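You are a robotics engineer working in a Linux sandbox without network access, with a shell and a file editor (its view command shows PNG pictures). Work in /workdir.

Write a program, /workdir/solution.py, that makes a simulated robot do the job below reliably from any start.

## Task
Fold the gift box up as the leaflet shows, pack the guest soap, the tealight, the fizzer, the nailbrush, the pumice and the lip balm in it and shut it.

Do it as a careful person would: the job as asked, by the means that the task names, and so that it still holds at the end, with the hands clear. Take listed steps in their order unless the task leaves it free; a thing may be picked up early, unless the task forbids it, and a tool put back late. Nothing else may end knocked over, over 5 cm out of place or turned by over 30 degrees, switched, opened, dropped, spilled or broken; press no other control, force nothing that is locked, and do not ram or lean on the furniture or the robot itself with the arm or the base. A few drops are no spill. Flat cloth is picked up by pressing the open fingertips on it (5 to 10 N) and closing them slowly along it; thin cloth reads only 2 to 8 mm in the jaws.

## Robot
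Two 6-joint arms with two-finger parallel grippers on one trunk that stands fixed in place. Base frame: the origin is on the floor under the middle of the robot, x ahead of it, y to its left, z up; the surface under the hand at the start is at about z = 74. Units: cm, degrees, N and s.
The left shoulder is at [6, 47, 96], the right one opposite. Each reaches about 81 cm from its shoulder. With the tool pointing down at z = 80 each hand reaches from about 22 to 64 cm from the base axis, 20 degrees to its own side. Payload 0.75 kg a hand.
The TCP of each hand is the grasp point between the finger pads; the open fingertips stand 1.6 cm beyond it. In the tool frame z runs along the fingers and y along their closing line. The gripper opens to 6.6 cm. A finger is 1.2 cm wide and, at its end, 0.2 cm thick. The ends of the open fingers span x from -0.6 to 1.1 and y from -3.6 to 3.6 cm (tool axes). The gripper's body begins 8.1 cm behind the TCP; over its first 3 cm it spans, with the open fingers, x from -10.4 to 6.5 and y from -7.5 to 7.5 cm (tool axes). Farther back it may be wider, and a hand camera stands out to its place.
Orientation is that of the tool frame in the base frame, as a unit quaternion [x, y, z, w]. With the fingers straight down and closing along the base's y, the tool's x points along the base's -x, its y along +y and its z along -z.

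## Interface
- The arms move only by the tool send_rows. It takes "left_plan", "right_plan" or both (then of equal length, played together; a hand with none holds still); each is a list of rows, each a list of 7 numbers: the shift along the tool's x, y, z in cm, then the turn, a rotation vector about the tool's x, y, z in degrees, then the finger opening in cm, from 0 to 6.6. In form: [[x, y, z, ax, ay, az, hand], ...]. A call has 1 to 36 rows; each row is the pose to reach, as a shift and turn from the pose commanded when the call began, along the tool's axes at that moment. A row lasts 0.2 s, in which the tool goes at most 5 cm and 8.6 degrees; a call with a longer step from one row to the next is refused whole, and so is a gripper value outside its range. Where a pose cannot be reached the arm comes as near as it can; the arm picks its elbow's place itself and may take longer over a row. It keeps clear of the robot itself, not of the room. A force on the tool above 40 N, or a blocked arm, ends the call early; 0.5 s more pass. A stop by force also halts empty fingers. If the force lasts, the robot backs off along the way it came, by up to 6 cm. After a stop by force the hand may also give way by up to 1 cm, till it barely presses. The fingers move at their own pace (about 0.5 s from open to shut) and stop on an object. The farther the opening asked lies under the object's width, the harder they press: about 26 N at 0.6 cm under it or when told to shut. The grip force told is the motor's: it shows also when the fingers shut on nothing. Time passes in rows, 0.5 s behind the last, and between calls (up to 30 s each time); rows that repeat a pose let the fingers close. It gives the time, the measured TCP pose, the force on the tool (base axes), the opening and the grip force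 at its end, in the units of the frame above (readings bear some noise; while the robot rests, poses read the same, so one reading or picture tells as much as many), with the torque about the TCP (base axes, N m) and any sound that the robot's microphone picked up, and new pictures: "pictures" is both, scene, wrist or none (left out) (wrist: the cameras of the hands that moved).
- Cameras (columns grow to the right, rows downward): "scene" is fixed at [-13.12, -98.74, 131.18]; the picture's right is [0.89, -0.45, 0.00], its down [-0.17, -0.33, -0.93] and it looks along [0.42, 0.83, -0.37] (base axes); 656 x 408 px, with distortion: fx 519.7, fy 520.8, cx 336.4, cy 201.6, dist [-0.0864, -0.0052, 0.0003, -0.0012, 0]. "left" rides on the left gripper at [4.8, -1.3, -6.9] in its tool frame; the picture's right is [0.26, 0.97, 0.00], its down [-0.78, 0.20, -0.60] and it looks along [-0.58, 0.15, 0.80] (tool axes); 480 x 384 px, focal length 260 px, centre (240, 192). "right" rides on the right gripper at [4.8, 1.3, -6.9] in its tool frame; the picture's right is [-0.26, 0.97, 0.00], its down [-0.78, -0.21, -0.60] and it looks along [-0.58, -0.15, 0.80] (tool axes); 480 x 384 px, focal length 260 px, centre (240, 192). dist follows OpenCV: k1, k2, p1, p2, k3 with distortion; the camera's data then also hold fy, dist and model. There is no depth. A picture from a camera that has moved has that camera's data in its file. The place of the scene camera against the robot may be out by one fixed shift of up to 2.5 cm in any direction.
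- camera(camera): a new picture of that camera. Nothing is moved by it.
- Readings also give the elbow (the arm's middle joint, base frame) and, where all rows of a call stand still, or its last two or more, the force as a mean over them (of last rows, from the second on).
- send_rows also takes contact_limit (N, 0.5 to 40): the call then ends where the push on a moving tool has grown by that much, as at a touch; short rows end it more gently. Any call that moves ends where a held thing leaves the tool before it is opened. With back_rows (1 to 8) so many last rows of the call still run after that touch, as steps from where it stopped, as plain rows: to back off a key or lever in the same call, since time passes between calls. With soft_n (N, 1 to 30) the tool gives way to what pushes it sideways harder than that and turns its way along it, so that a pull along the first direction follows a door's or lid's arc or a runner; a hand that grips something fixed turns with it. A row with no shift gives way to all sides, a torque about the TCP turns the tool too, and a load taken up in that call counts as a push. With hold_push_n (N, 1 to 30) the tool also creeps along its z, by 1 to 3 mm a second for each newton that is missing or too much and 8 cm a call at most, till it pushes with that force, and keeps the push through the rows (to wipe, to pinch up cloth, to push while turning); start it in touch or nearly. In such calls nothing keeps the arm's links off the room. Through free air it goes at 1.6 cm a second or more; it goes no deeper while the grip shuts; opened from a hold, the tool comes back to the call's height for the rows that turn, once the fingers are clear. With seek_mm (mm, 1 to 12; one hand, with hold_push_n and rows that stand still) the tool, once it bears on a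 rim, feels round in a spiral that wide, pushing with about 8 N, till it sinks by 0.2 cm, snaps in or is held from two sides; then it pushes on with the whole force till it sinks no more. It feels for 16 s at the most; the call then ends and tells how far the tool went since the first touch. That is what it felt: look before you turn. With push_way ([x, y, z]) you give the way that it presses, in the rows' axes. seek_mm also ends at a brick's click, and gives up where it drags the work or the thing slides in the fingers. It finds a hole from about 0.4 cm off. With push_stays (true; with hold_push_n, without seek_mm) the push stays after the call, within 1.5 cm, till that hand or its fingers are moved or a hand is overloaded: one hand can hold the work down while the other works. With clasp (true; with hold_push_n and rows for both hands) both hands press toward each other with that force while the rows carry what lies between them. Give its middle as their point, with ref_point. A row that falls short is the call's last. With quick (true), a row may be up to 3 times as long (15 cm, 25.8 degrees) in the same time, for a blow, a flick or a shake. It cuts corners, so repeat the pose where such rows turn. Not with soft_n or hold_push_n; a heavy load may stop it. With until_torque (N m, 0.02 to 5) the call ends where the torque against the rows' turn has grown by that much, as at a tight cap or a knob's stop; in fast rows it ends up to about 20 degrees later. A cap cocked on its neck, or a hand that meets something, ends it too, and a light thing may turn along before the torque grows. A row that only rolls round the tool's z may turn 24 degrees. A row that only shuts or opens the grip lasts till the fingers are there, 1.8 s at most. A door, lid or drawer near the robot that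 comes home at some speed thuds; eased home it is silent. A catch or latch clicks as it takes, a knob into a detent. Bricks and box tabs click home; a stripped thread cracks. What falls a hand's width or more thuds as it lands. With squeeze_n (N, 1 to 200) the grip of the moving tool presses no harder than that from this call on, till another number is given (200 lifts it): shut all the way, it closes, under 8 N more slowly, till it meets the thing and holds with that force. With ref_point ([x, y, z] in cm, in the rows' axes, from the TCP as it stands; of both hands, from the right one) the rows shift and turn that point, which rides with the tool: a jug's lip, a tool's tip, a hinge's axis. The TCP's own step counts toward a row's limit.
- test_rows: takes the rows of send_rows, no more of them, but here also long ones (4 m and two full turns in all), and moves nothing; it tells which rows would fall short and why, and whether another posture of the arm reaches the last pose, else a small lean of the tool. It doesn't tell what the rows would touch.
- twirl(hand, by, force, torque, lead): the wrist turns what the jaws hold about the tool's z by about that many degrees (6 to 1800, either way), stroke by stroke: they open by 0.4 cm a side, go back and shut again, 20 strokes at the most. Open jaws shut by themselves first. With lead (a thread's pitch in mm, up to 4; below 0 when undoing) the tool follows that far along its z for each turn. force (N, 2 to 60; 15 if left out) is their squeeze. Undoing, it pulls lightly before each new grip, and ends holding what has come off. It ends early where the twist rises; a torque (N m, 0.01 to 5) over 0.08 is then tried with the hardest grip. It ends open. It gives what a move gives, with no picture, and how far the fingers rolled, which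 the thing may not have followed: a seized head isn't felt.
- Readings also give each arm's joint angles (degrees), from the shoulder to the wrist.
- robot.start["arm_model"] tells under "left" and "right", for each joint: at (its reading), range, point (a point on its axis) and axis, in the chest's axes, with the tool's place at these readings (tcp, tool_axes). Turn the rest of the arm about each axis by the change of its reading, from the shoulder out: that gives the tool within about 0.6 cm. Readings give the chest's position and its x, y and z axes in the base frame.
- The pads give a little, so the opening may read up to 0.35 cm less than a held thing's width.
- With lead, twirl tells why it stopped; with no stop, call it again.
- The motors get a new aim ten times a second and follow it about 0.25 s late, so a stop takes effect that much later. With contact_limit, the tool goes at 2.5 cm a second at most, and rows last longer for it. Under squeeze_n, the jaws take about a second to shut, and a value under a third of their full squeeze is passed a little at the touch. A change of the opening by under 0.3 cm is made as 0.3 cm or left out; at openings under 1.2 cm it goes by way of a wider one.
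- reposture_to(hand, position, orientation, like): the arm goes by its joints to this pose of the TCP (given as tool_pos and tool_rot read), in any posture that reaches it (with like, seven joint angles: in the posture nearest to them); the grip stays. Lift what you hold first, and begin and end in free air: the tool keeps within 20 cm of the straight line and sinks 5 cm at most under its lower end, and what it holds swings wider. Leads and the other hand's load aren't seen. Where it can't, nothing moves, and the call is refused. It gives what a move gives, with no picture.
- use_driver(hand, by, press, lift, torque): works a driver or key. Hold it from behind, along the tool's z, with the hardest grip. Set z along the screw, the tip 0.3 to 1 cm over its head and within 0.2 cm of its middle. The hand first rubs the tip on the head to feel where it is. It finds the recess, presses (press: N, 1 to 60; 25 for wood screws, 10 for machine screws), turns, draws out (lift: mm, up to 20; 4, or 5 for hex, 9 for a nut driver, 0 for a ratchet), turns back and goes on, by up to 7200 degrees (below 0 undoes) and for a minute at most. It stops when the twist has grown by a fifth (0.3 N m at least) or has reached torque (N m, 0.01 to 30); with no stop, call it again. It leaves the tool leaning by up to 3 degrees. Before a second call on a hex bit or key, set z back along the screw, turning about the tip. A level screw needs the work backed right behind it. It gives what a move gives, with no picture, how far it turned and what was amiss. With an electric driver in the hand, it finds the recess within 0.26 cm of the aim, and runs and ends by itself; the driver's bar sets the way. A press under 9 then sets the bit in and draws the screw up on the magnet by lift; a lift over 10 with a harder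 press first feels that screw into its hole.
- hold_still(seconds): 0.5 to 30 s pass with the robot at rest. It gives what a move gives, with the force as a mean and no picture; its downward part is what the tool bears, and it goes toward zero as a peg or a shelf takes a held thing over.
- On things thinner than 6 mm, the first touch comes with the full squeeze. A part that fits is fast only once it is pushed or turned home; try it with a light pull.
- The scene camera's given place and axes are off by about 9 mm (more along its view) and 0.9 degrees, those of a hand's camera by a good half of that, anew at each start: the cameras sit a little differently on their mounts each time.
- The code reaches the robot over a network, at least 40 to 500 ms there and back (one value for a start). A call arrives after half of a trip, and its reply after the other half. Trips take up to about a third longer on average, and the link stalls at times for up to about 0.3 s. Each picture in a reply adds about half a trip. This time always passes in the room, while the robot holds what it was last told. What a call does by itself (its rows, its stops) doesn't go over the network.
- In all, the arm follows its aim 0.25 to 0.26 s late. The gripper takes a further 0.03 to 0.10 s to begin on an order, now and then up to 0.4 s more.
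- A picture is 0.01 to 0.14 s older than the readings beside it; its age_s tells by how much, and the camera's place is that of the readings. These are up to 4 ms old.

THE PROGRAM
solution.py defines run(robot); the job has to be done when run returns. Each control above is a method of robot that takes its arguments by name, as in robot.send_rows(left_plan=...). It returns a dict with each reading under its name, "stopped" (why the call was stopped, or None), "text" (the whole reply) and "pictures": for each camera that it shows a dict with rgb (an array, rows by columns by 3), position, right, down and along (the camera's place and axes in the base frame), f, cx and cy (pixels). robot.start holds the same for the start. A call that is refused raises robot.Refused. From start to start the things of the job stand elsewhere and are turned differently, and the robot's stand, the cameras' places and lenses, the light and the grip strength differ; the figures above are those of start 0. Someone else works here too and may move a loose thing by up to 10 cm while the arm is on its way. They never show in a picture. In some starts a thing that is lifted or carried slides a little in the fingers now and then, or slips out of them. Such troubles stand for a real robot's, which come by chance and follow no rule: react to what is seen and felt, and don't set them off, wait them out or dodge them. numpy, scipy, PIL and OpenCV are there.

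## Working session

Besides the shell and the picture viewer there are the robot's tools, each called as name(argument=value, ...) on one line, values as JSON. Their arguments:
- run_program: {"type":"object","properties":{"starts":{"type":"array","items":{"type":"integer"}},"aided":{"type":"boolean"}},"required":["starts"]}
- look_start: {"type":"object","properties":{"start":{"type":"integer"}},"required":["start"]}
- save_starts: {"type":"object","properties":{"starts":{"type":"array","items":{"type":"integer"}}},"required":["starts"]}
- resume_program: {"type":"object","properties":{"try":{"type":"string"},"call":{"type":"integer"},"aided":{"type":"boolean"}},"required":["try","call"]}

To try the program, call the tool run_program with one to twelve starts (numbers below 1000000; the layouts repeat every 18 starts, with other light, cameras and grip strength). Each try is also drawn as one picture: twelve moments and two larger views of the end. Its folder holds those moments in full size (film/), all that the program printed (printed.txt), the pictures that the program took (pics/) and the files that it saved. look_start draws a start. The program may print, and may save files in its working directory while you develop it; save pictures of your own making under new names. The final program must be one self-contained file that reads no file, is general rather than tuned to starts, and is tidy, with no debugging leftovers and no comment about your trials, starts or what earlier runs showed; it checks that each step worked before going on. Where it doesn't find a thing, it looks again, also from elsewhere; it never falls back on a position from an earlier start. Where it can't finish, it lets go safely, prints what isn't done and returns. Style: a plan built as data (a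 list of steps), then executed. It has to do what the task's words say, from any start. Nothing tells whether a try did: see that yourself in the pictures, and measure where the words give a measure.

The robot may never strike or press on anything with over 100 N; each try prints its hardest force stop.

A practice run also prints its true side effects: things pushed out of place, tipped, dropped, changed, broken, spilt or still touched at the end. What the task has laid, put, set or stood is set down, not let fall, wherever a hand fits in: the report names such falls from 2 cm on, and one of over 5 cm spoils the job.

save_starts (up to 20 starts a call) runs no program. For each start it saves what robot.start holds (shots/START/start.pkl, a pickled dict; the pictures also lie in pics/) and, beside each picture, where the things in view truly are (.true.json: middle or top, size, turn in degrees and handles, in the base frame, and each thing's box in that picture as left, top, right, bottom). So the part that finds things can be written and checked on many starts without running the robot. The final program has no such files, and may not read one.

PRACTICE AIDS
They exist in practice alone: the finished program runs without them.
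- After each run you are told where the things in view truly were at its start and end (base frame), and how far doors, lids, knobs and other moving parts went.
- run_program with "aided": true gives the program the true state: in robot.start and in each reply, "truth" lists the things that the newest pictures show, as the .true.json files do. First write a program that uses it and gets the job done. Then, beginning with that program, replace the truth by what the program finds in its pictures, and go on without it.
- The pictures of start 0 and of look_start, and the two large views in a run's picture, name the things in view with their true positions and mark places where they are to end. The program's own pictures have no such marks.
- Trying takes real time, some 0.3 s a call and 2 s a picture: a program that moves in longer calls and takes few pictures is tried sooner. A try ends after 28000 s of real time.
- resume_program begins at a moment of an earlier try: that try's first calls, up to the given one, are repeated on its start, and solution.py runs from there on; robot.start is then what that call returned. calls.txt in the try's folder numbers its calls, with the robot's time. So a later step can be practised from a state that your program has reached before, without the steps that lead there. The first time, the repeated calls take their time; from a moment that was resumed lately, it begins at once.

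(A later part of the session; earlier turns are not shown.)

```bash
cd /workdir && ls && ls src && wc -l src/*.py && cp final_064.py solution.py && cat dev/lg.sh && cat exp/drop.py
```

```text
dev
exp
final_064.py
pics
runs
shots
solution.py
src
src_055
src_056
src_061
src_062
src_063
src_064
src_old
start0
v
a_geom.py
b_arm.py
c_hands.py
d_box.py
e_view.py
f_track.py
g_survey.py
g_table.py
h_stroke.py
i_folds.py
j_work.py
k_steps.py
l_plan.py
   104 src/a_geom.py
   135 src/b_arm.py
   125 src/c_hands.py
   165 src/d_box.py
   153 src/e_view.py
   163 src/f_track.py
   159 src/g_survey.py
   179 src/g_table.py
   105 src/h_stroke.py
   279 src/i_folds.py
   365 src/j_work.py
   562 src/k_steps.py
    68 src/l_plan.py
  2562 total
#!/bin/bash
# lg.sh run from to
sed 's/np.float64//g; s/  */ /g; s/\[ /[/g; s/\. / /g; s/\.\]/]/g' runs/$1/log.txt | awk -v a=$2 -v b=$3 '$1>=a && $1<=b' | cut -c1-${4:-200}
SPY=(4,)
_bring=bring; DROPS={}
def bring(b,arm,stroke,T,**options):
    if not DROPS:
        rng=np.random.default_rng(int(abs(FIRST[0]*1000+FIRST[1]*77))); DROPS['x']=0
        for k,ph in zip(rng.permutation(6)[:3],rng.permutation([0.0,0.35,0.6,0.75,0.88,1.0])): DROPS[11+k]=ph
    if STEP in DROPS and options.get('picture'):
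        ph=DROPS.pop(STEP); q=arm.reach(*stroke.pose(stroke.touches[0],T))[0]
        rows=b.route(arm,q,0.01,1.5)
        if rows:
            b.play({arm:rows[:int(round(ph*len(rows)))]}); g=arm.gap
            b.play({arm:[(arm.aim,min(g+1.0,6.6))]*3+[(arm.aim,0.01)]*3},pictures='both'); name=list(SLOTS)[STEP-11]; t=REC.fresh.get(name)
            R=rot_z(b.box.place[2]); note('DROP',name,ph,'hand',((arm.pose()[0]-b.box.point(0,0))@R).round(1),'now',t and ((np.array(t['centre'])+OFF*(1,1,0)-b.box.point(0,0))@R).round(1))
            arm.take_up(); raise Failed('TEST drop %.2f'%ph)
    _bring(b,arm,stroke,T,**options)
```

```bash
cd /workdir && cat src/k_steps.py src/l_plan.py
```

```text
# ---------------------------------------------------------------- the steps

def chart_table(bench):
    """Calibrate on the flat box, then find the table's edge, the leaflet and the things to pack."""
    place, views = survey(bench.hands)
    bench.box = Box(place)
    for arm in bench.hands.arms:
        bench.park(arm)
    for arm in bench.hands.arms:
        views += bench.scout(arm, table_side(arm, 24), 3, (36, 44, 52))
        bench.park(arm)
    chart = Chart(views, 0, bench.edge)
    bench.edge = min(chart.near_edge(), place[0] - 8)
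    bench.leaflet = chart.leaflet(bench.edge)
    bench.wares = find_wares(views, WARES, bench.edge, bench.blocks())
    for name in WARES:
        if name not in bench.wares:
            search(bench, name)


def table_side(arm, edge):
    return np.array([(x, -arm.sign * y, TABLE) for x in np.arange(edge, 77, 4) for y in range(10, 55, 4)])


def side_of(panel):
    return 1 if panel.startswith("right") else -1 if panel.startswith("left") else 0


def overhang(bench, box, panel, along):
    """Whether a flat panel's edge hangs over that of the table; None where the two are too close to tell."""
    ends = [box.on(panel, PANELS[panel].length + away, along)[0] - bench.edge for away in (0, 1.3)]
    return True if max(ends) < -1.2 else False if min(ends) > 1 else None


def pry(bench, arm, turn_of_hand, panel, along, hinge, push):
    """Lift a flat panel by its edge till its crease keeps it off the table."""
    slips = 0
    for aside in (0, 0, 0.7, -0.7, 0):
        hanging = bool(overhang(bench, bench.box, panel, along))
        stroke = prying(bench.box, panel, along + aside, hinge, push + 2 * min(slips, 2), hanging)
        touches = stroke.touches
        for _ in range(3):
            bench.run(arm, stroke, turn_of_hand, touches[1:3])
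            high = 0 if hanging else bench.miss(arm, stroke, touches[2])[2]
            bench.depth[arm] += np.clip(high, -0.8, 0.8)
            if abs(high) < 0.25:
                break
        bench.run(arm, stroke, turn_of_hand, touches[3:7])
        at_edge = bench.miss(arm, stroke, touches[6])
        if at_edge @ stroke.facing > 1.1 and at_edge[2] > 0.15:
            above = touches[1]._replace(point=touches[1].point + (1.3 + at_edge @ stroke.facing) * stroke.facing)
            bench.run(arm, stroke, turn_of_hand, [above, touches[0]], 8)
            bench.look()
            bench.enter(arm, stroke, turn_of_hand)
            continue
        bench.run(arm, stroke, turn_of_hand, touches[7:13], 1.2)
        drift = bench.miss(arm, stroke, touches[12]) - at_edge
        slipped = drift @ stroke.facing > 1.5 or drift[2] > 0.62
        slips += slipped
        bench.run(arm, stroke, turn_of_hand, touches[13:] + touches[:1], 8, 2, pictures="wrist")
        bench.expect({hinge: bench.box.angles[hinge] + (0 if slipped else 9)}, 8)
        if slipped and bench.glance(arm) and bench.box.angles[hinge] < 3:
            continue
        bench.look(hinge)
        if lifted(bench.box, panel):
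            return
        bench.enter(arm, stroke, turn_of_hand)
    raise Failed("the %s stays flat" % hinge)


def lifted(box, panel):
    return box.on(panel, PANELS[panel].length, 0, -CARD / 2)[2] > TABLE + 0.5


class Fold(NamedTuple):
    """Where along its edge and how far in a panel is taken, where the card may be held down meanwhile,
    how far the panel is bent over, and the angle that it has to keep."""
    along: float
    under: float
    holds: tuple
    bend: float
    least: float


def fold_up(bench, panel, fold, station):
    """Pry a panel up and bend it so far over that it springs back to the angle that it has to keep."""
    along, under, holds, bend, least = fold
    if bench.box.angles[panel] >= least:
        return
    if bench.box.angles[panel] > 60:
        bend = min(bend + 10, 172)

    def make(box):
        stroke = bending(box.bent({panel: max(box.angles[panel], 12)}), panel, along, under, bend)
        if not lifted(box, panel):
            hanging = overhang(bench, box, panel, along)
            first = prying(box, panel, along, panel, 10, hanging)
            stroke = None if hanging is None else first._replace(touches=first.touches + stroke.touches)
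        return stroke, [holding(box, -side_of(panel) * x, y, 23) for x, y in holds]

    arm, turn_of_hand = bench.prepare(make, station)
    if not lifted(bench.box, panel):
        pry(bench, arm, turn_of_hand, panel, along, panel, 10)
    for _ in range(3):
        stroke = bending(bench.box, panel, along, under, bend)
        bench.enter(arm, stroke, turn_of_hand)
        bench.expect({panel: 0.6 * (bend - 13)}, 90)
        bench.run(arm, stroke, turn_of_hand, stroke.touches[1:-10])
        bench.expect({ear: -20 for ear in family(panel)[1:]}, 45)
        bench.drive(arm, stroke, turn_of_hand, stroke.touches[-10:-5])
        bench.run(arm, stroke, turn_of_hand, stroke.touches[-5:])
        bench.look(panel)
        if bench.box.angles[panel] >= least:
            break
        if bench.box.angles[panel] < 28:
            bench.expect({panel: 0}, 2)
            raise Failed("the finger did not get under the %s" % panel)
        if bench.box.angles[panel] > least - 25:
            bend = min(bend + (least + 4 - bench.box.angles[panel]) / 0.6, 172)
    if bench.box.angles[panel] < least - 4:
        raise Failed("the %s springs back too far" % panel)


def turn_in(bench, ear, station):
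    """Sweep an ear in so far that it springs back to about square."""
    end = np.sign(PANELS[ear].crease[1])
    side, bend = PANELS[ear].parent, 155
    if bench.doubts[ear] > 5:
        bench.look(ear)
    if bench.box.angles[ear] >= 78:
        return
    arm, turn_of_hand = bench.prepare(lambda box: (sweeping(box, ear, bend), [
        holding(box, -side_of(ear) * x, -end * y, 15) for x, y in ((2, 2), (4, 3.5), (0, 4))]), station)
    for _ in range(3):
        stroke = sweeping(bench.box, ear, bend)
        bench.enter(arm, stroke, turn_of_hand)
        bench.expect({ear: 50}, 100)
        bench.expect({side: bench.box.angles[side]}, 6)
        bench.run(arm, stroke, turn_of_hand, stroke.touches[1:10], 8, 3)
        bench.run(arm, stroke, turn_of_hand, stroke.touches[10:], 7)
        bench.expect({ear: 88}, 100)
        bench.look(ear)
        if bench.box.angles[ear] >= 78:
            break
        bend = min(bend + 8, 170)
    else:
        raise Failed("the %s springs back too far" % ear)
    if bench.box.angles[side] < 89:
        square_side(bench, arm, sweeping(bench.box, ear, bend), turn_of_hand, side)


def square_side(bench, arm, stroke, turn_of_hand, side):
    """Give a side that leans out a firmer press than the one that ends the stroke on its ear."""
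    press, near, above = stroke.touches[-3:]
    bench.enter(arm, stroke._replace(touches=[above]), turn_of_hand)
    bench.run(arm, stroke, turn_of_hand, [near, press.harder(4)], 4, 2)
    bench.run(arm, stroke, turn_of_hand, [near, above], 4)
    bench.expect({side: bench.box.angles[side] + 2}, 6)
    bench.look(side)


def front_shut(box):
    return box.angles["front wall"] > 82 and box.angles["wall top"] + box.angles["inner wall"] > 168


def work_wall(bench, worker, touches, speed=3, rest=1, **options):
    """Play touches at the front wall. It comes and goes between the fingers, which the robot takes for a lost thing."""
    for _ in range(3):
        try:
            return bench.run(*worker, touches, speed, rest, **options)
        except Failed as trouble:
            if "left the tool" not in str(trouble):
                raise
            touches = touches[-1:]


def roll_over(bench, worker):
    """Raise the front wall and turn its inner half down; where that catches on the ears, ease off and come again."""
    arm, stroke, _ = worker
    work_wall(bench, worker, stroke.touches[1:7])
    for touch in stroke.touches[7:-9]:
        work_wall(bench, worker, [touch])
    for ease in (0, 7, 14, 3):
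        for touch in rolling(stroke.touches[0].box, ease).touches[-9:-5]:
            for part in bench.steps_to(*worker, touch):
                work_wall(bench, worker, [part])
        if bench.miss(arm, stroke, touch)[2] < 1:
            for touch in stroke.touches[-5:]:
                work_wall(bench, worker, [touch])
            return
    raise Failed("the inner wall catches on the ears")


def pinch_front(bench, worker):
    """Pinch the doubled wall shut. Where its tabs jam on the base, a rock of the hand lifts them over it."""
    arm, box = worker[0], bench.box
    work_wall(bench, worker, [astride(box, 0.4, 0.01)], rest=3)
    for push in (4, 4, 8, 8, 12, 12, 14):
        if arm.gap > 1.3:
            work_wall(bench, worker, [astride(box, 0.8, 0.01, -4, push, tilt) for tilt in (-7, 0, 7, 14, 7)]
                      + [astride(box, 0.8, 0.01, 0, 2)], rest=2)
    if arm.gap > 1.3:
        raise Failed("the tabs jam on the base")


def click_front(bench, worker):
    """Press the doubled wall down, held in the fingers or else from above, till both tabs click."""
    arm, box, hands = worker[0], bench.box, bench.hands
    for squeeze in (12, 20, 200):
        if hands.clicks < 2:
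            work_wall(bench, worker, [astride(box, max(arm.pose()[0][2] - TABLE, 0.8), 1.6), astride(box, 2.2, 1.6)], 5, 2)
            work_wall(bench, worker, [astride(box, 2.2, 0.01)], rest=5, squeeze_n=squeeze)
            for down in (8, 14, 20):
                if hands.clicks < 2:
                    work_wall(bench, worker, [astride(box, 2, 0.01, down)], rest=2)
            work_wall(bench, worker, [astride(box, 1.6, 0.01)], 5, 0)
    work_wall(bench, worker, [astride(box, 1.6, 2.4)], 5, 2, squeeze_n=200)
    work_wall(bench, worker, [astride(box, 4, 4), astride(box, 8, WIDE_OPEN)], 5)
    if hands.clicks == 1:
        work_wall(bench, worker, [on_front(box, 3), on_front(box, 2)], 5, 3)
        work_wall(bench, worker, [on_front(box, 0, 8), on_front(box, 0, 16)], rest=2)
        work_wall(bench, worker, [on_front(box, 5)], 6)
    if not hands.clicks:
        raise Failed("the tabs do not click in")


def lock_front(bench, station):
    """Raise the front wall, roll its inner half over the ears and click its tabs into the base."""
    if not front_shut(bench.box):
        bench.hands.clicks = 0
    if bench.hands.clicks:
        return
    if bench.box.angles["front wall"] < 30 and not lifted(bench.box, "inner wall"):
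        arm, turn_of_hand = bench.prepare(lambda box: (prying(box, "inner wall", 0, "front wall", 8, False),
                                                       [holding(box, 0, y, 20) for y in (4, 6)]), station)
        pry(bench, arm, turn_of_hand, "inner wall", 0, "front wall", 8)
    arm, turn_of_hand = bench.prepare(lambda box: (rolling(box), [holding(box, 0, y, 22) for y in (1, 3, 5)]), station)
    worker = arm, rolling(bench.box), turn_of_hand
    bench.expect(rolled(50, 70), 90)
    try:
        roll_over(bench, worker)
        bench.turned = None
        pinch_front(bench, worker)
        click_front(bench, worker)
    finally:
        if bench.hands.clicks:
            bench.expect(rolled(89, 179), 1)
    bench.look("front wall")
    if not front_shut(bench.box):
        raise Failed("the front wall is not locked")


def with_base_holds(stroke):
    """A stroke on the lid and holds on the base that are out of the lid's way."""
    states = sorted((touch.box for touch in stroke.touches), key=lid_slope)[-3:]
    return stroke, [holding(stroke.touches[0].box, 0, y, 18, states) for y in (-2, 0)] + [
        steadying(stroke.touches[0].box, 0, 18, states)]


def lid_slope(box):
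    return box.angles["back wall"] + box.angles["lid"]


def raise_back(bench, wing, station):
    """Swing the lid up by a wing to start the back wall's crease, then push the back wall upright."""
    if lid_slope(bench.box) < 14:
        arm, turn_of_hand = bench.prepare(lambda box: with_base_holds(hoisting(box, wing)), station)
        stroke = hoisting(bench.box, wing)
        bench.expect({"back wall": 22}, 30)
        bench.expect({"lid": 0}, 2)
        for first, last, rest in ((1, 2, 1), (2, 3, 4), (3, 9, 1), (9, 11, 0), (11, 12, 3), (12, 13, 0)):
            bench.run(arm, stroke, turn_of_hand, stroke.touches[first:last], rest=rest)
        bench.look("back wall", "lid")
        if lid_slope(bench.box) < 14:
            raise Failed("the back wall stays flat")
    if lid_slope(bench.box) < 35:
        arm, turn_of_hand = bench.prepare(lambda box: with_base_holds(raising(box)), station)
        stroke = raising(bench.box)
        bench.expect({"back wall": 40}, 25)
        bench.expect({"lid": 5, "flap": bench.box.angles["flap"]}, 4)
        bench.run(arm, stroke, turn_of_hand, stroke.touches[1:-4])
        bench.run(arm, stroke, turn_of_hand, stroke.touches[-4:], 8)
        bench.look("back wall", "lid")
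        if lid_slope(bench.box) < 35:
            raise Failed("the back wall sinks back")


TUCKED, LEVEL = 166, 178


def shutting_strokes(box):
    last = lowering(box)[-1].box
    return shutting(box), [steadying(box, 0, 18, [last.bent({"lid": last.angles["lid"] + more}) for more in (0, 4, 8)])]


def lid_under(bench, arm):
    """The lid's angle as the fingertip that presses on it tells."""
    _, y, z = (arm.pose()[0] - bench.box.point(0, 7.3, 4.84)) @ rot_z(bench.box.place[2])
    return 94.6 - heading((-y, z))


def tuck_flap(bench, station):
    """Push the lid over and lead its flap in behind the front wall."""
    if bench.box.angles["lid"] > 25:
        bench.expect({"flap": 60}, 70)
        bench.look("flap")
    arm, turn_of_hand = bench.prepare(shutting_strokes, station)
    box = bench.box.bent({"flap": min(bench.box.angles["flap"], 80)})
    pusher, tucker = (arm, shutting(box), turn_of_hand), bench.holder
    other, hold, _ = tucker
    bench.expect({"back wall": 60, "lid": 50}, 90)
    bench.run(*pusher, lowering(box)[1:], 4)
    other.steady, bench.holder = False, None
    clear = Touch(box.point(0, -11, 8.5), box)
    bench.run(*tucker, [hold.touches[-3], clear], 6)
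    bench.run(*pusher, [pressing(box, np.clip(122 - box.angles["flap"], 55, 62), 3.5)], 3)
    box = box.bent({"lid": lid_under(bench, arm)})
    if box.angles["lid"] > 68:
        raise Failed("the lid has gone down too early")
    bench.run(*tucker, [on_flap(box, box.angles["lid"], box.angles["flap"], away) for away in (2.5, 1)], 4)
    pairs = tucking(box, 112)
    bench.run_both((pusher, tucker), pairs[:5])
    bench.run_both((pusher, tucker), pairs[5:])
    bench.run_both((pusher, tucker), leaving(box))
    bench.run(*tucker, [clear], 8, 0)
    if lid_under(bench, arm) < 79:
        raise Failed("the flap does not go in")
    pat_lid(bench, *pusher)


def pat_lid(bench, arm, stroke, turn_of_hand):
    """Press the lid home, lift the hand off and see how the lid stays."""
    touches = patting(bench.box).touches
    bench.run(arm, stroke, turn_of_hand, touches[2:3], 3, 2)
    bench.run(arm, stroke, turn_of_hand, touches[3:], 3)
    bench.expect({"back wall": 88, "lid": 93}, 90)
    bench.expect({"flap": 86}, 2)
    bench.park(bench.hands.other(arm))
    bench.look("lid")


def shut_lid(bench, station):
    """Tuck the lid's flap in, and press the lid till it lies level."""
    if lid_slope(bench.box) < TUCKED:
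        tuck_flap(bench, station)
    for _ in range(2):
        if TUCKED <= lid_slope(bench.box) < LEVEL:
            stroke = patting(bench.box)
            arm, (turns, _) = max(((arm, rank(arm, stroke, bench.things())) for arm in bench.hands.arms),
                                  key=lambda option: option[1][1].max(initial=0))
            if not len(turns):
                raise Failed("no hand reaches the lid")
            bench.enter(arm, stroke, turns[0])
            pat_lid(bench, arm, stroke, turns[0])
    if lid_slope(bench.box) < LEVEL:
        raise Failed("the lid does not stay shut")


# ---------------------------------------------------------------- packing

GRIP = 10


def inside(box, place):
    return bool(np.all(np.abs((place - box.place)[:2] @ rot_z(box.place[2])[:2, :2]) < (9, 7.4)))


def contents(bench, box):
    return [WARES[name].block(slot_place(box, slot)) for name, slot in bench.packed.items()]


def sight_ware(bench, views, name, reach=3):
    """Note where views show a thing, and any other that is not packed yet. Says whether they show it.
    Within a reach of where it last lay its shape is enough, for it may have turned over."""
    names = [other for other in WARES if other not in bench.packed]
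    found = find_wares(views, names, bench.edge, bench.box.blocks() + [bench.leaflet])
    if name not in found:
        found |= find_inside(views[-1], name, bench.box, contents(bench, bench.box))
    if name not in found:
        likes = find_wares(views, [name], bench.edge, bench.box.blocks() + bench.things(name), 0.2)
        found |= {name: place for place in likes.values() if np.hypot(*(place - bench.wares.get(name, 0))[:2]) < reach}
    bench.wares |= {other: place for other, place in found.items() if other == name or other not in bench.wares
                    or np.hypot(*(place - bench.wares[other])[:2]) < 12}
    return name in found


def search(bench, name):
    """Look for a thing round where it last lay, then all over the table. Says whether it was found."""
    areas = [(arm, table_side(arm, bench.edge + 2), 4, (30, 38, 46)) for arm in bench.hands.arms]
    if name in bench.wares:
        last = vec(*bench.wares[name][:2], TABLE)
        areas.sort(key=lambda area: area[0].sign * last[1])
        areas[:0] = [(areas[0][0], middle + vec(*product((-8, 0, 8), (-8, 0, 8), (0,))), 2, (28, 35, 42))
                     for middle in (last, bench.box.point(0, 0))]
    views = []
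    for arm, *area in areas:
        bench.park(bench.hands.other(arm))
        for view in bench.scout(arm, *area):
            views.append(view)
            if sight_ware(bench, [view], name):
                return True
    return bool(views) and sight_ware(bench, views, name, np.inf)


def slot_place(box, slot):
    return vec(*box.point(*slot[:2])[:2], box.place[2] + slot[2])


def lean_of(turns):
    """How far hands lean about their closing line, toward their camera's side or away from it."""
    return np.round(np.degrees(np.arcsin(turns[..., 2, 0])))


class Haul(NamedTuple):
    """A thing's way to a target in the box or on the table; the fingers close across it, or askew by an angle."""
    name: str
    target: tuple
    boxed: bool
    skew: float = 0

    @property
    def width(self):
        return WARES[self.name].size[1 if abs(self.skew) < 45 else 0]

    def held_by(self, arm):
        return -0.6 < arm.gap - self.width < 0.6 + abs(self.skew) / 30

    def stroke(self, box, place, play):
        yaws = range(0, 360, 15) if WARES[self.name].round else (0, 180)
        turns = ramps(rot_z(place[2] + self.skew)[:, 1], (0,), yaws, range(0, 46, 9))
        return handling(box, vec(*place[:2], TABLE + CARD * inside(box, place)), turns,
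                        min(self.width + play + abs(self.skew) / 25, WIDE_OPEN))

    def taking(self, box, place):
        return self.stroke(box, place, 1.2 if inside(box, place) else 2.4)

    def putting(self, box):
        return self.stroke(box, slot_place(box, self.target) if self.boxed else vec(*self.target), 0.5)


def share_haul(bench, box, haul):
    """The best worth, arm and turns of its hand for a haul; the hand leans alike at both ends."""
    best = 0.0, None, None, None
    things = bench.things(haul.name) + contents(bench, box)
    for arm in bench.hands.arms:
        takes, taking = rank(arm, haul.taking(box, bench.wares[haul.name]), things)
        if len(takes):
            puts, putting = rank(arm, haul.putting(box), things)
            worth = (0.8 * np.minimum(taking[:, None], putting) + 0.1 * (taking[:, None] + putting)
                     - 0.002 * np.abs(lean_of(puts))) * (lean_of(takes)[:, None] == lean_of(puts))
            if worth.size and worth.max() > best[0]:
                i, k = np.unravel_index(worth.argmax(), worth.shape)
                best = worth.max(), arm, takes[i], puts[k]
    return best


def take_ware(bench, haul):
    """Grip a thing where it lies. Gives the arm, its stroke and its hand's turns for both ends of the haul."""
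    name = haul.name
    for _ in range(4):
        _, arm, take, put = share_haul(bench, bench.box, haul)
        if arm is None:
            raise Failed("no way is found to move the %s" % name)
        planned = bench.wares[name]
        bench.park(bench.hands.other(arm))
        bench.enter(arm, haul.taking(bench.box, planned), take, picture=True)
        if not sight_ware(bench, [bench.hands.view(arm)], name) and not search(bench, name):
            raise Failed("the %s is not found" % name)
        twist = wrap(2 * (bench.wares[name] - planned)[2]) / 2
        if np.hypot(*(bench.wares[name] - planned)[:2]) < 1.5 and abs(twist) < 15:
            break
    else:
        raise Failed("the %s does not lie still" % name)
    stroke, take = haul.taking(bench.box, bench.wares[name]), rot_z(twist) @ take
    _, near, down = stroke.touches
    bench.enter(arm, stroke, take)
    bench.run(arm, stroke, take, [near, down], 7, 2)
    bench.run(arm, stroke, take, [down._replace(opening=0.01)], rest=7, squeeze_n=GRIP)
    if not haul.held_by(arm):
        raise Failed("the %s is not in the fingers" % name)
    return arm, stroke, take, put


def bring(bench, arm, stroke, turn_of_hand, **options):
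    bench.travel(arm, arm.reach(*stroke.pose(stroke.touches[0], turn_of_hand))[0], 0.01, 1.5, **options)


def lay_ware(bench, haul, arm, stroke, turn_of_hand):
    """Set the held thing down from above, and lift the hand off it."""
    above, near, down = stroke.touches
    bench.run(arm, stroke, turn_of_hand, [touch._replace(opening=0.01)
                                          for touch in (above, near, down._replace(force=-1.5 * UP))], 6, 2)
    if not haul.held_by(arm):
        raise Failed("the %s has slipped out" % haul.name)
    bench.run(arm, stroke, turn_of_hand, [down], rest=3)
    bench.run(arm, stroke, turn_of_hand, [near, above], 8, 0, squeeze_n=200)
    bench.run(arm, stroke, turn_of_hand, [above._replace(opening=WIDE_OPEN)], rest=3, pictures="wrist")


def carry_ware(bench, haul):
    """Take a thing to its target, or after a trouble back to where it lay. Gives the arm, which is left above it."""
    arm, stroke, take, put = take_ware(bench, haul)
    planned = bench.box.place
    try:
        bench.run(arm, stroke, take, [stroke.touches[0]._replace(opening=0.01)], 10, 0)
        bring(bench, arm, haul.putting(bench.box), put, picture=haul.boxed)
        if haul.boxed and not bench.glance(arm):
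            bench.look(busy=arm)
            bench.park(bench.hands.other(arm))
        bench.check_place(planned)
        lay_ware(bench, haul, arm, haul.putting(bench.box), put)
    except (Failed, bench.hands.robot.Refused):
        if haul.held_by(arm):
            tip, rot = arm.pose()
            bench.hands.move(arm, [(np.maximum(tip, (-np.inf, -np.inf, TABLE + 8.5)), rot)])
            bring(bench, arm, stroke, take)
            lay_ware(bench, haul, arm, stroke, take)
        else:
            bench.wares[haul.name] = vec(*arm.pose()[0][:2], 0)
        raise
    return arm


def fetch(bench, name):
    """Move a thing that the hand reaches only at a slant to a free spot nearer to its arm."""
    place = bench.wares[name]
    spots = np.array(list(product(np.arange(bench.edge + 7, 54, 2), np.sign(place[1]) * np.arange(20, 50, 2), (TABLE,))))
    spots = spots[distance(spots, bench.box.blocks() + bench.things(name)) > 7]
    spots = spots[np.argsort(np.hypot(spots[:, 0] - 44, np.abs(spots[:, 1]) - 38))[:12:4]]
    hauls = [Haul(name, (*spot[:2], angle), False, skew) for spot in spots for angle, skew in (
        [(0, 0)] if WARES[name].round else product((0, 45, -45, 90), (0, 15, -15, 30, -30, 90, 78, 102)))]
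    if not hauls:
        raise Failed("there is no free spot for the %s" % name)
    haul = max(hauls, key=lambda h: share_haul(bench, bench.box, h)[0] / (1 + abs(h.skew) / 60))
    carry_ware(bench, haul)
    bench.wares[name] = vec(*haul.target)


def pack(bench, name, slot):
    """Lay a thing in its place in the box."""
    haul = Haul(name, slot, True)
    if name not in bench.wares and not search(bench, name):
        raise Failed("the %s is not found" % name)
    place = bench.wares[name]
    if not inside(bench.box, place):
        stroke = haul.taking(Box((-100, 0, 0)), place)
        upright = stroke._replace(turns=stroke.turns[np.abs(lean_of(stroke.turns)) < 20])
        if max(rank(arm, upright, bench.things(name))[1].max(initial=0) for arm in bench.hands.arms) < 0.2:
            fetch(bench, name)
        lid_side = bench.wares[name][1] * bench.box.way(0, 1)[1] > 0
        bench.settle(lambda box: share_haul(bench, box, haul)[0], (37, -7 if lid_side else 7, 180))
    if inside(bench.box, place) and not share_haul(bench, bench.box, haul)[0]:
        slot = wrap(place - bench.box.place) @ rot_z(bench.box.place[2])
    else:
        arm = carry_ware(bench, haul)
        bench.glance(arm)
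        if covered(bench.hands.view(arm), bench.box.point(*slot[:2], CARD + 1.6)) < -0.5:
            raise Failed("the %s is not in its place" % name)
    del bench.wares[name]
    bench.packed[name] = slot


# ---------------------------------------------------------------- the plan

class Step(NamedTuple):
    what: str
    action: Callable
    arguments: tuple = ()


MIDDLE = 40, 0, 180
SIDE = Fold(0, 1.2, ((3, 0), (6, 0)), 168, 88)
WING = Fold(-0.8, 1.5, ((3, 17), (3, 14), (0, 13)), 168, 89)
FLAP = Fold(0, 1.5, ((0, 15), (0, 13.5)), 118, 58)
SLOTS = {"guest soap": (-4.6, 3.0, 90), "tealight": (5.5, -2.4, 0), "fizzer": (1.1, -2.4, 0),
         "nailbrush": (0.0, 3.0, 90), "pumice": (4.7, 3.0, 90), "lip balm": (-4.3, -3.0, 0)}


def make_plan(box):
    """The steps of the job. Each fold names the place of the box at which the arms reach it best."""
    near, far = ("right", "left") if cos(box.place[2]) < 0 else ("left", "right")
    return [
        Step("fold up the near side", fold_up, (near + " side", SIDE, (42, 0, 180))),
        Step("fold up the far side", fold_up, (far + " side", SIDE, (37, 0, 180))),
        *(Step("turn in the %s front ear" % side, turn_in, (side + " front ear", MIDDLE)) for side in (far, near)),
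        Step("roll the front wall over and lock it", lock_front, (MIDDLE,)),
        *(Step("turn in the %s back ear" % side, turn_in, (side + " back ear", MIDDLE)) for side in (far, near)),
        Step("fold the far wing of the lid", fold_up, (far + " wing", WING, (40, 8, 170))),
        Step("fold the flap of the lid", fold_up, ("flap", FLAP, (40, 8, 175))),
        Step("fold the near wing of the lid", fold_up, (near + " wing", WING, (40, 10, 188))),
        Step("raise the back wall", raise_back, (near + " wing", MIDDLE)),
        *(Step("pack the " + name, pack, (name, slot)) for name, slot in SLOTS.items()),
        Step("shut the lid", shut_lid, (MIDDLE,))]


def attempt(bench, step, tries=6):
    """Do a step; after a trouble get the hands clear, look again and go on from what is seen."""
    bench.tried = []
    for count in range(tries):
        bench.turned = None
        try:
            if count and bench.box:
                bench.look(*(name for name, doubt in bench.doubts.items() if doubt > 5))
            step.action(bench, *step.arguments)
            return True
        except (Failed, bench.hands.robot.Refused) as trouble:
            print("Trying to %s: %s." % (step.what, trouble))
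            bench.tried += [] if bench.turned is None else [bench.turned]
            bench.recover()
    return False


def finish(bench):
    bench.let_go()
    for arm in bench.hands.arms:
        bench.park(arm)


def run(robot):
    bench = Bench(Hands(robot))
    if not attempt(bench, Step("find the box and the things", chart_table)):
        print("Nothing is done: the box was not found.")
        return
    plan = make_plan(bench.box)
    while plan and attempt(bench, plan[0]):
        plan.pop(0)
    attempt(bench, Step("take the hands clear", finish), 1)
    print("Not done: %s." % "; ".join(step.what for step in plan) if plan else "The box is folded, packed and shut.")
```

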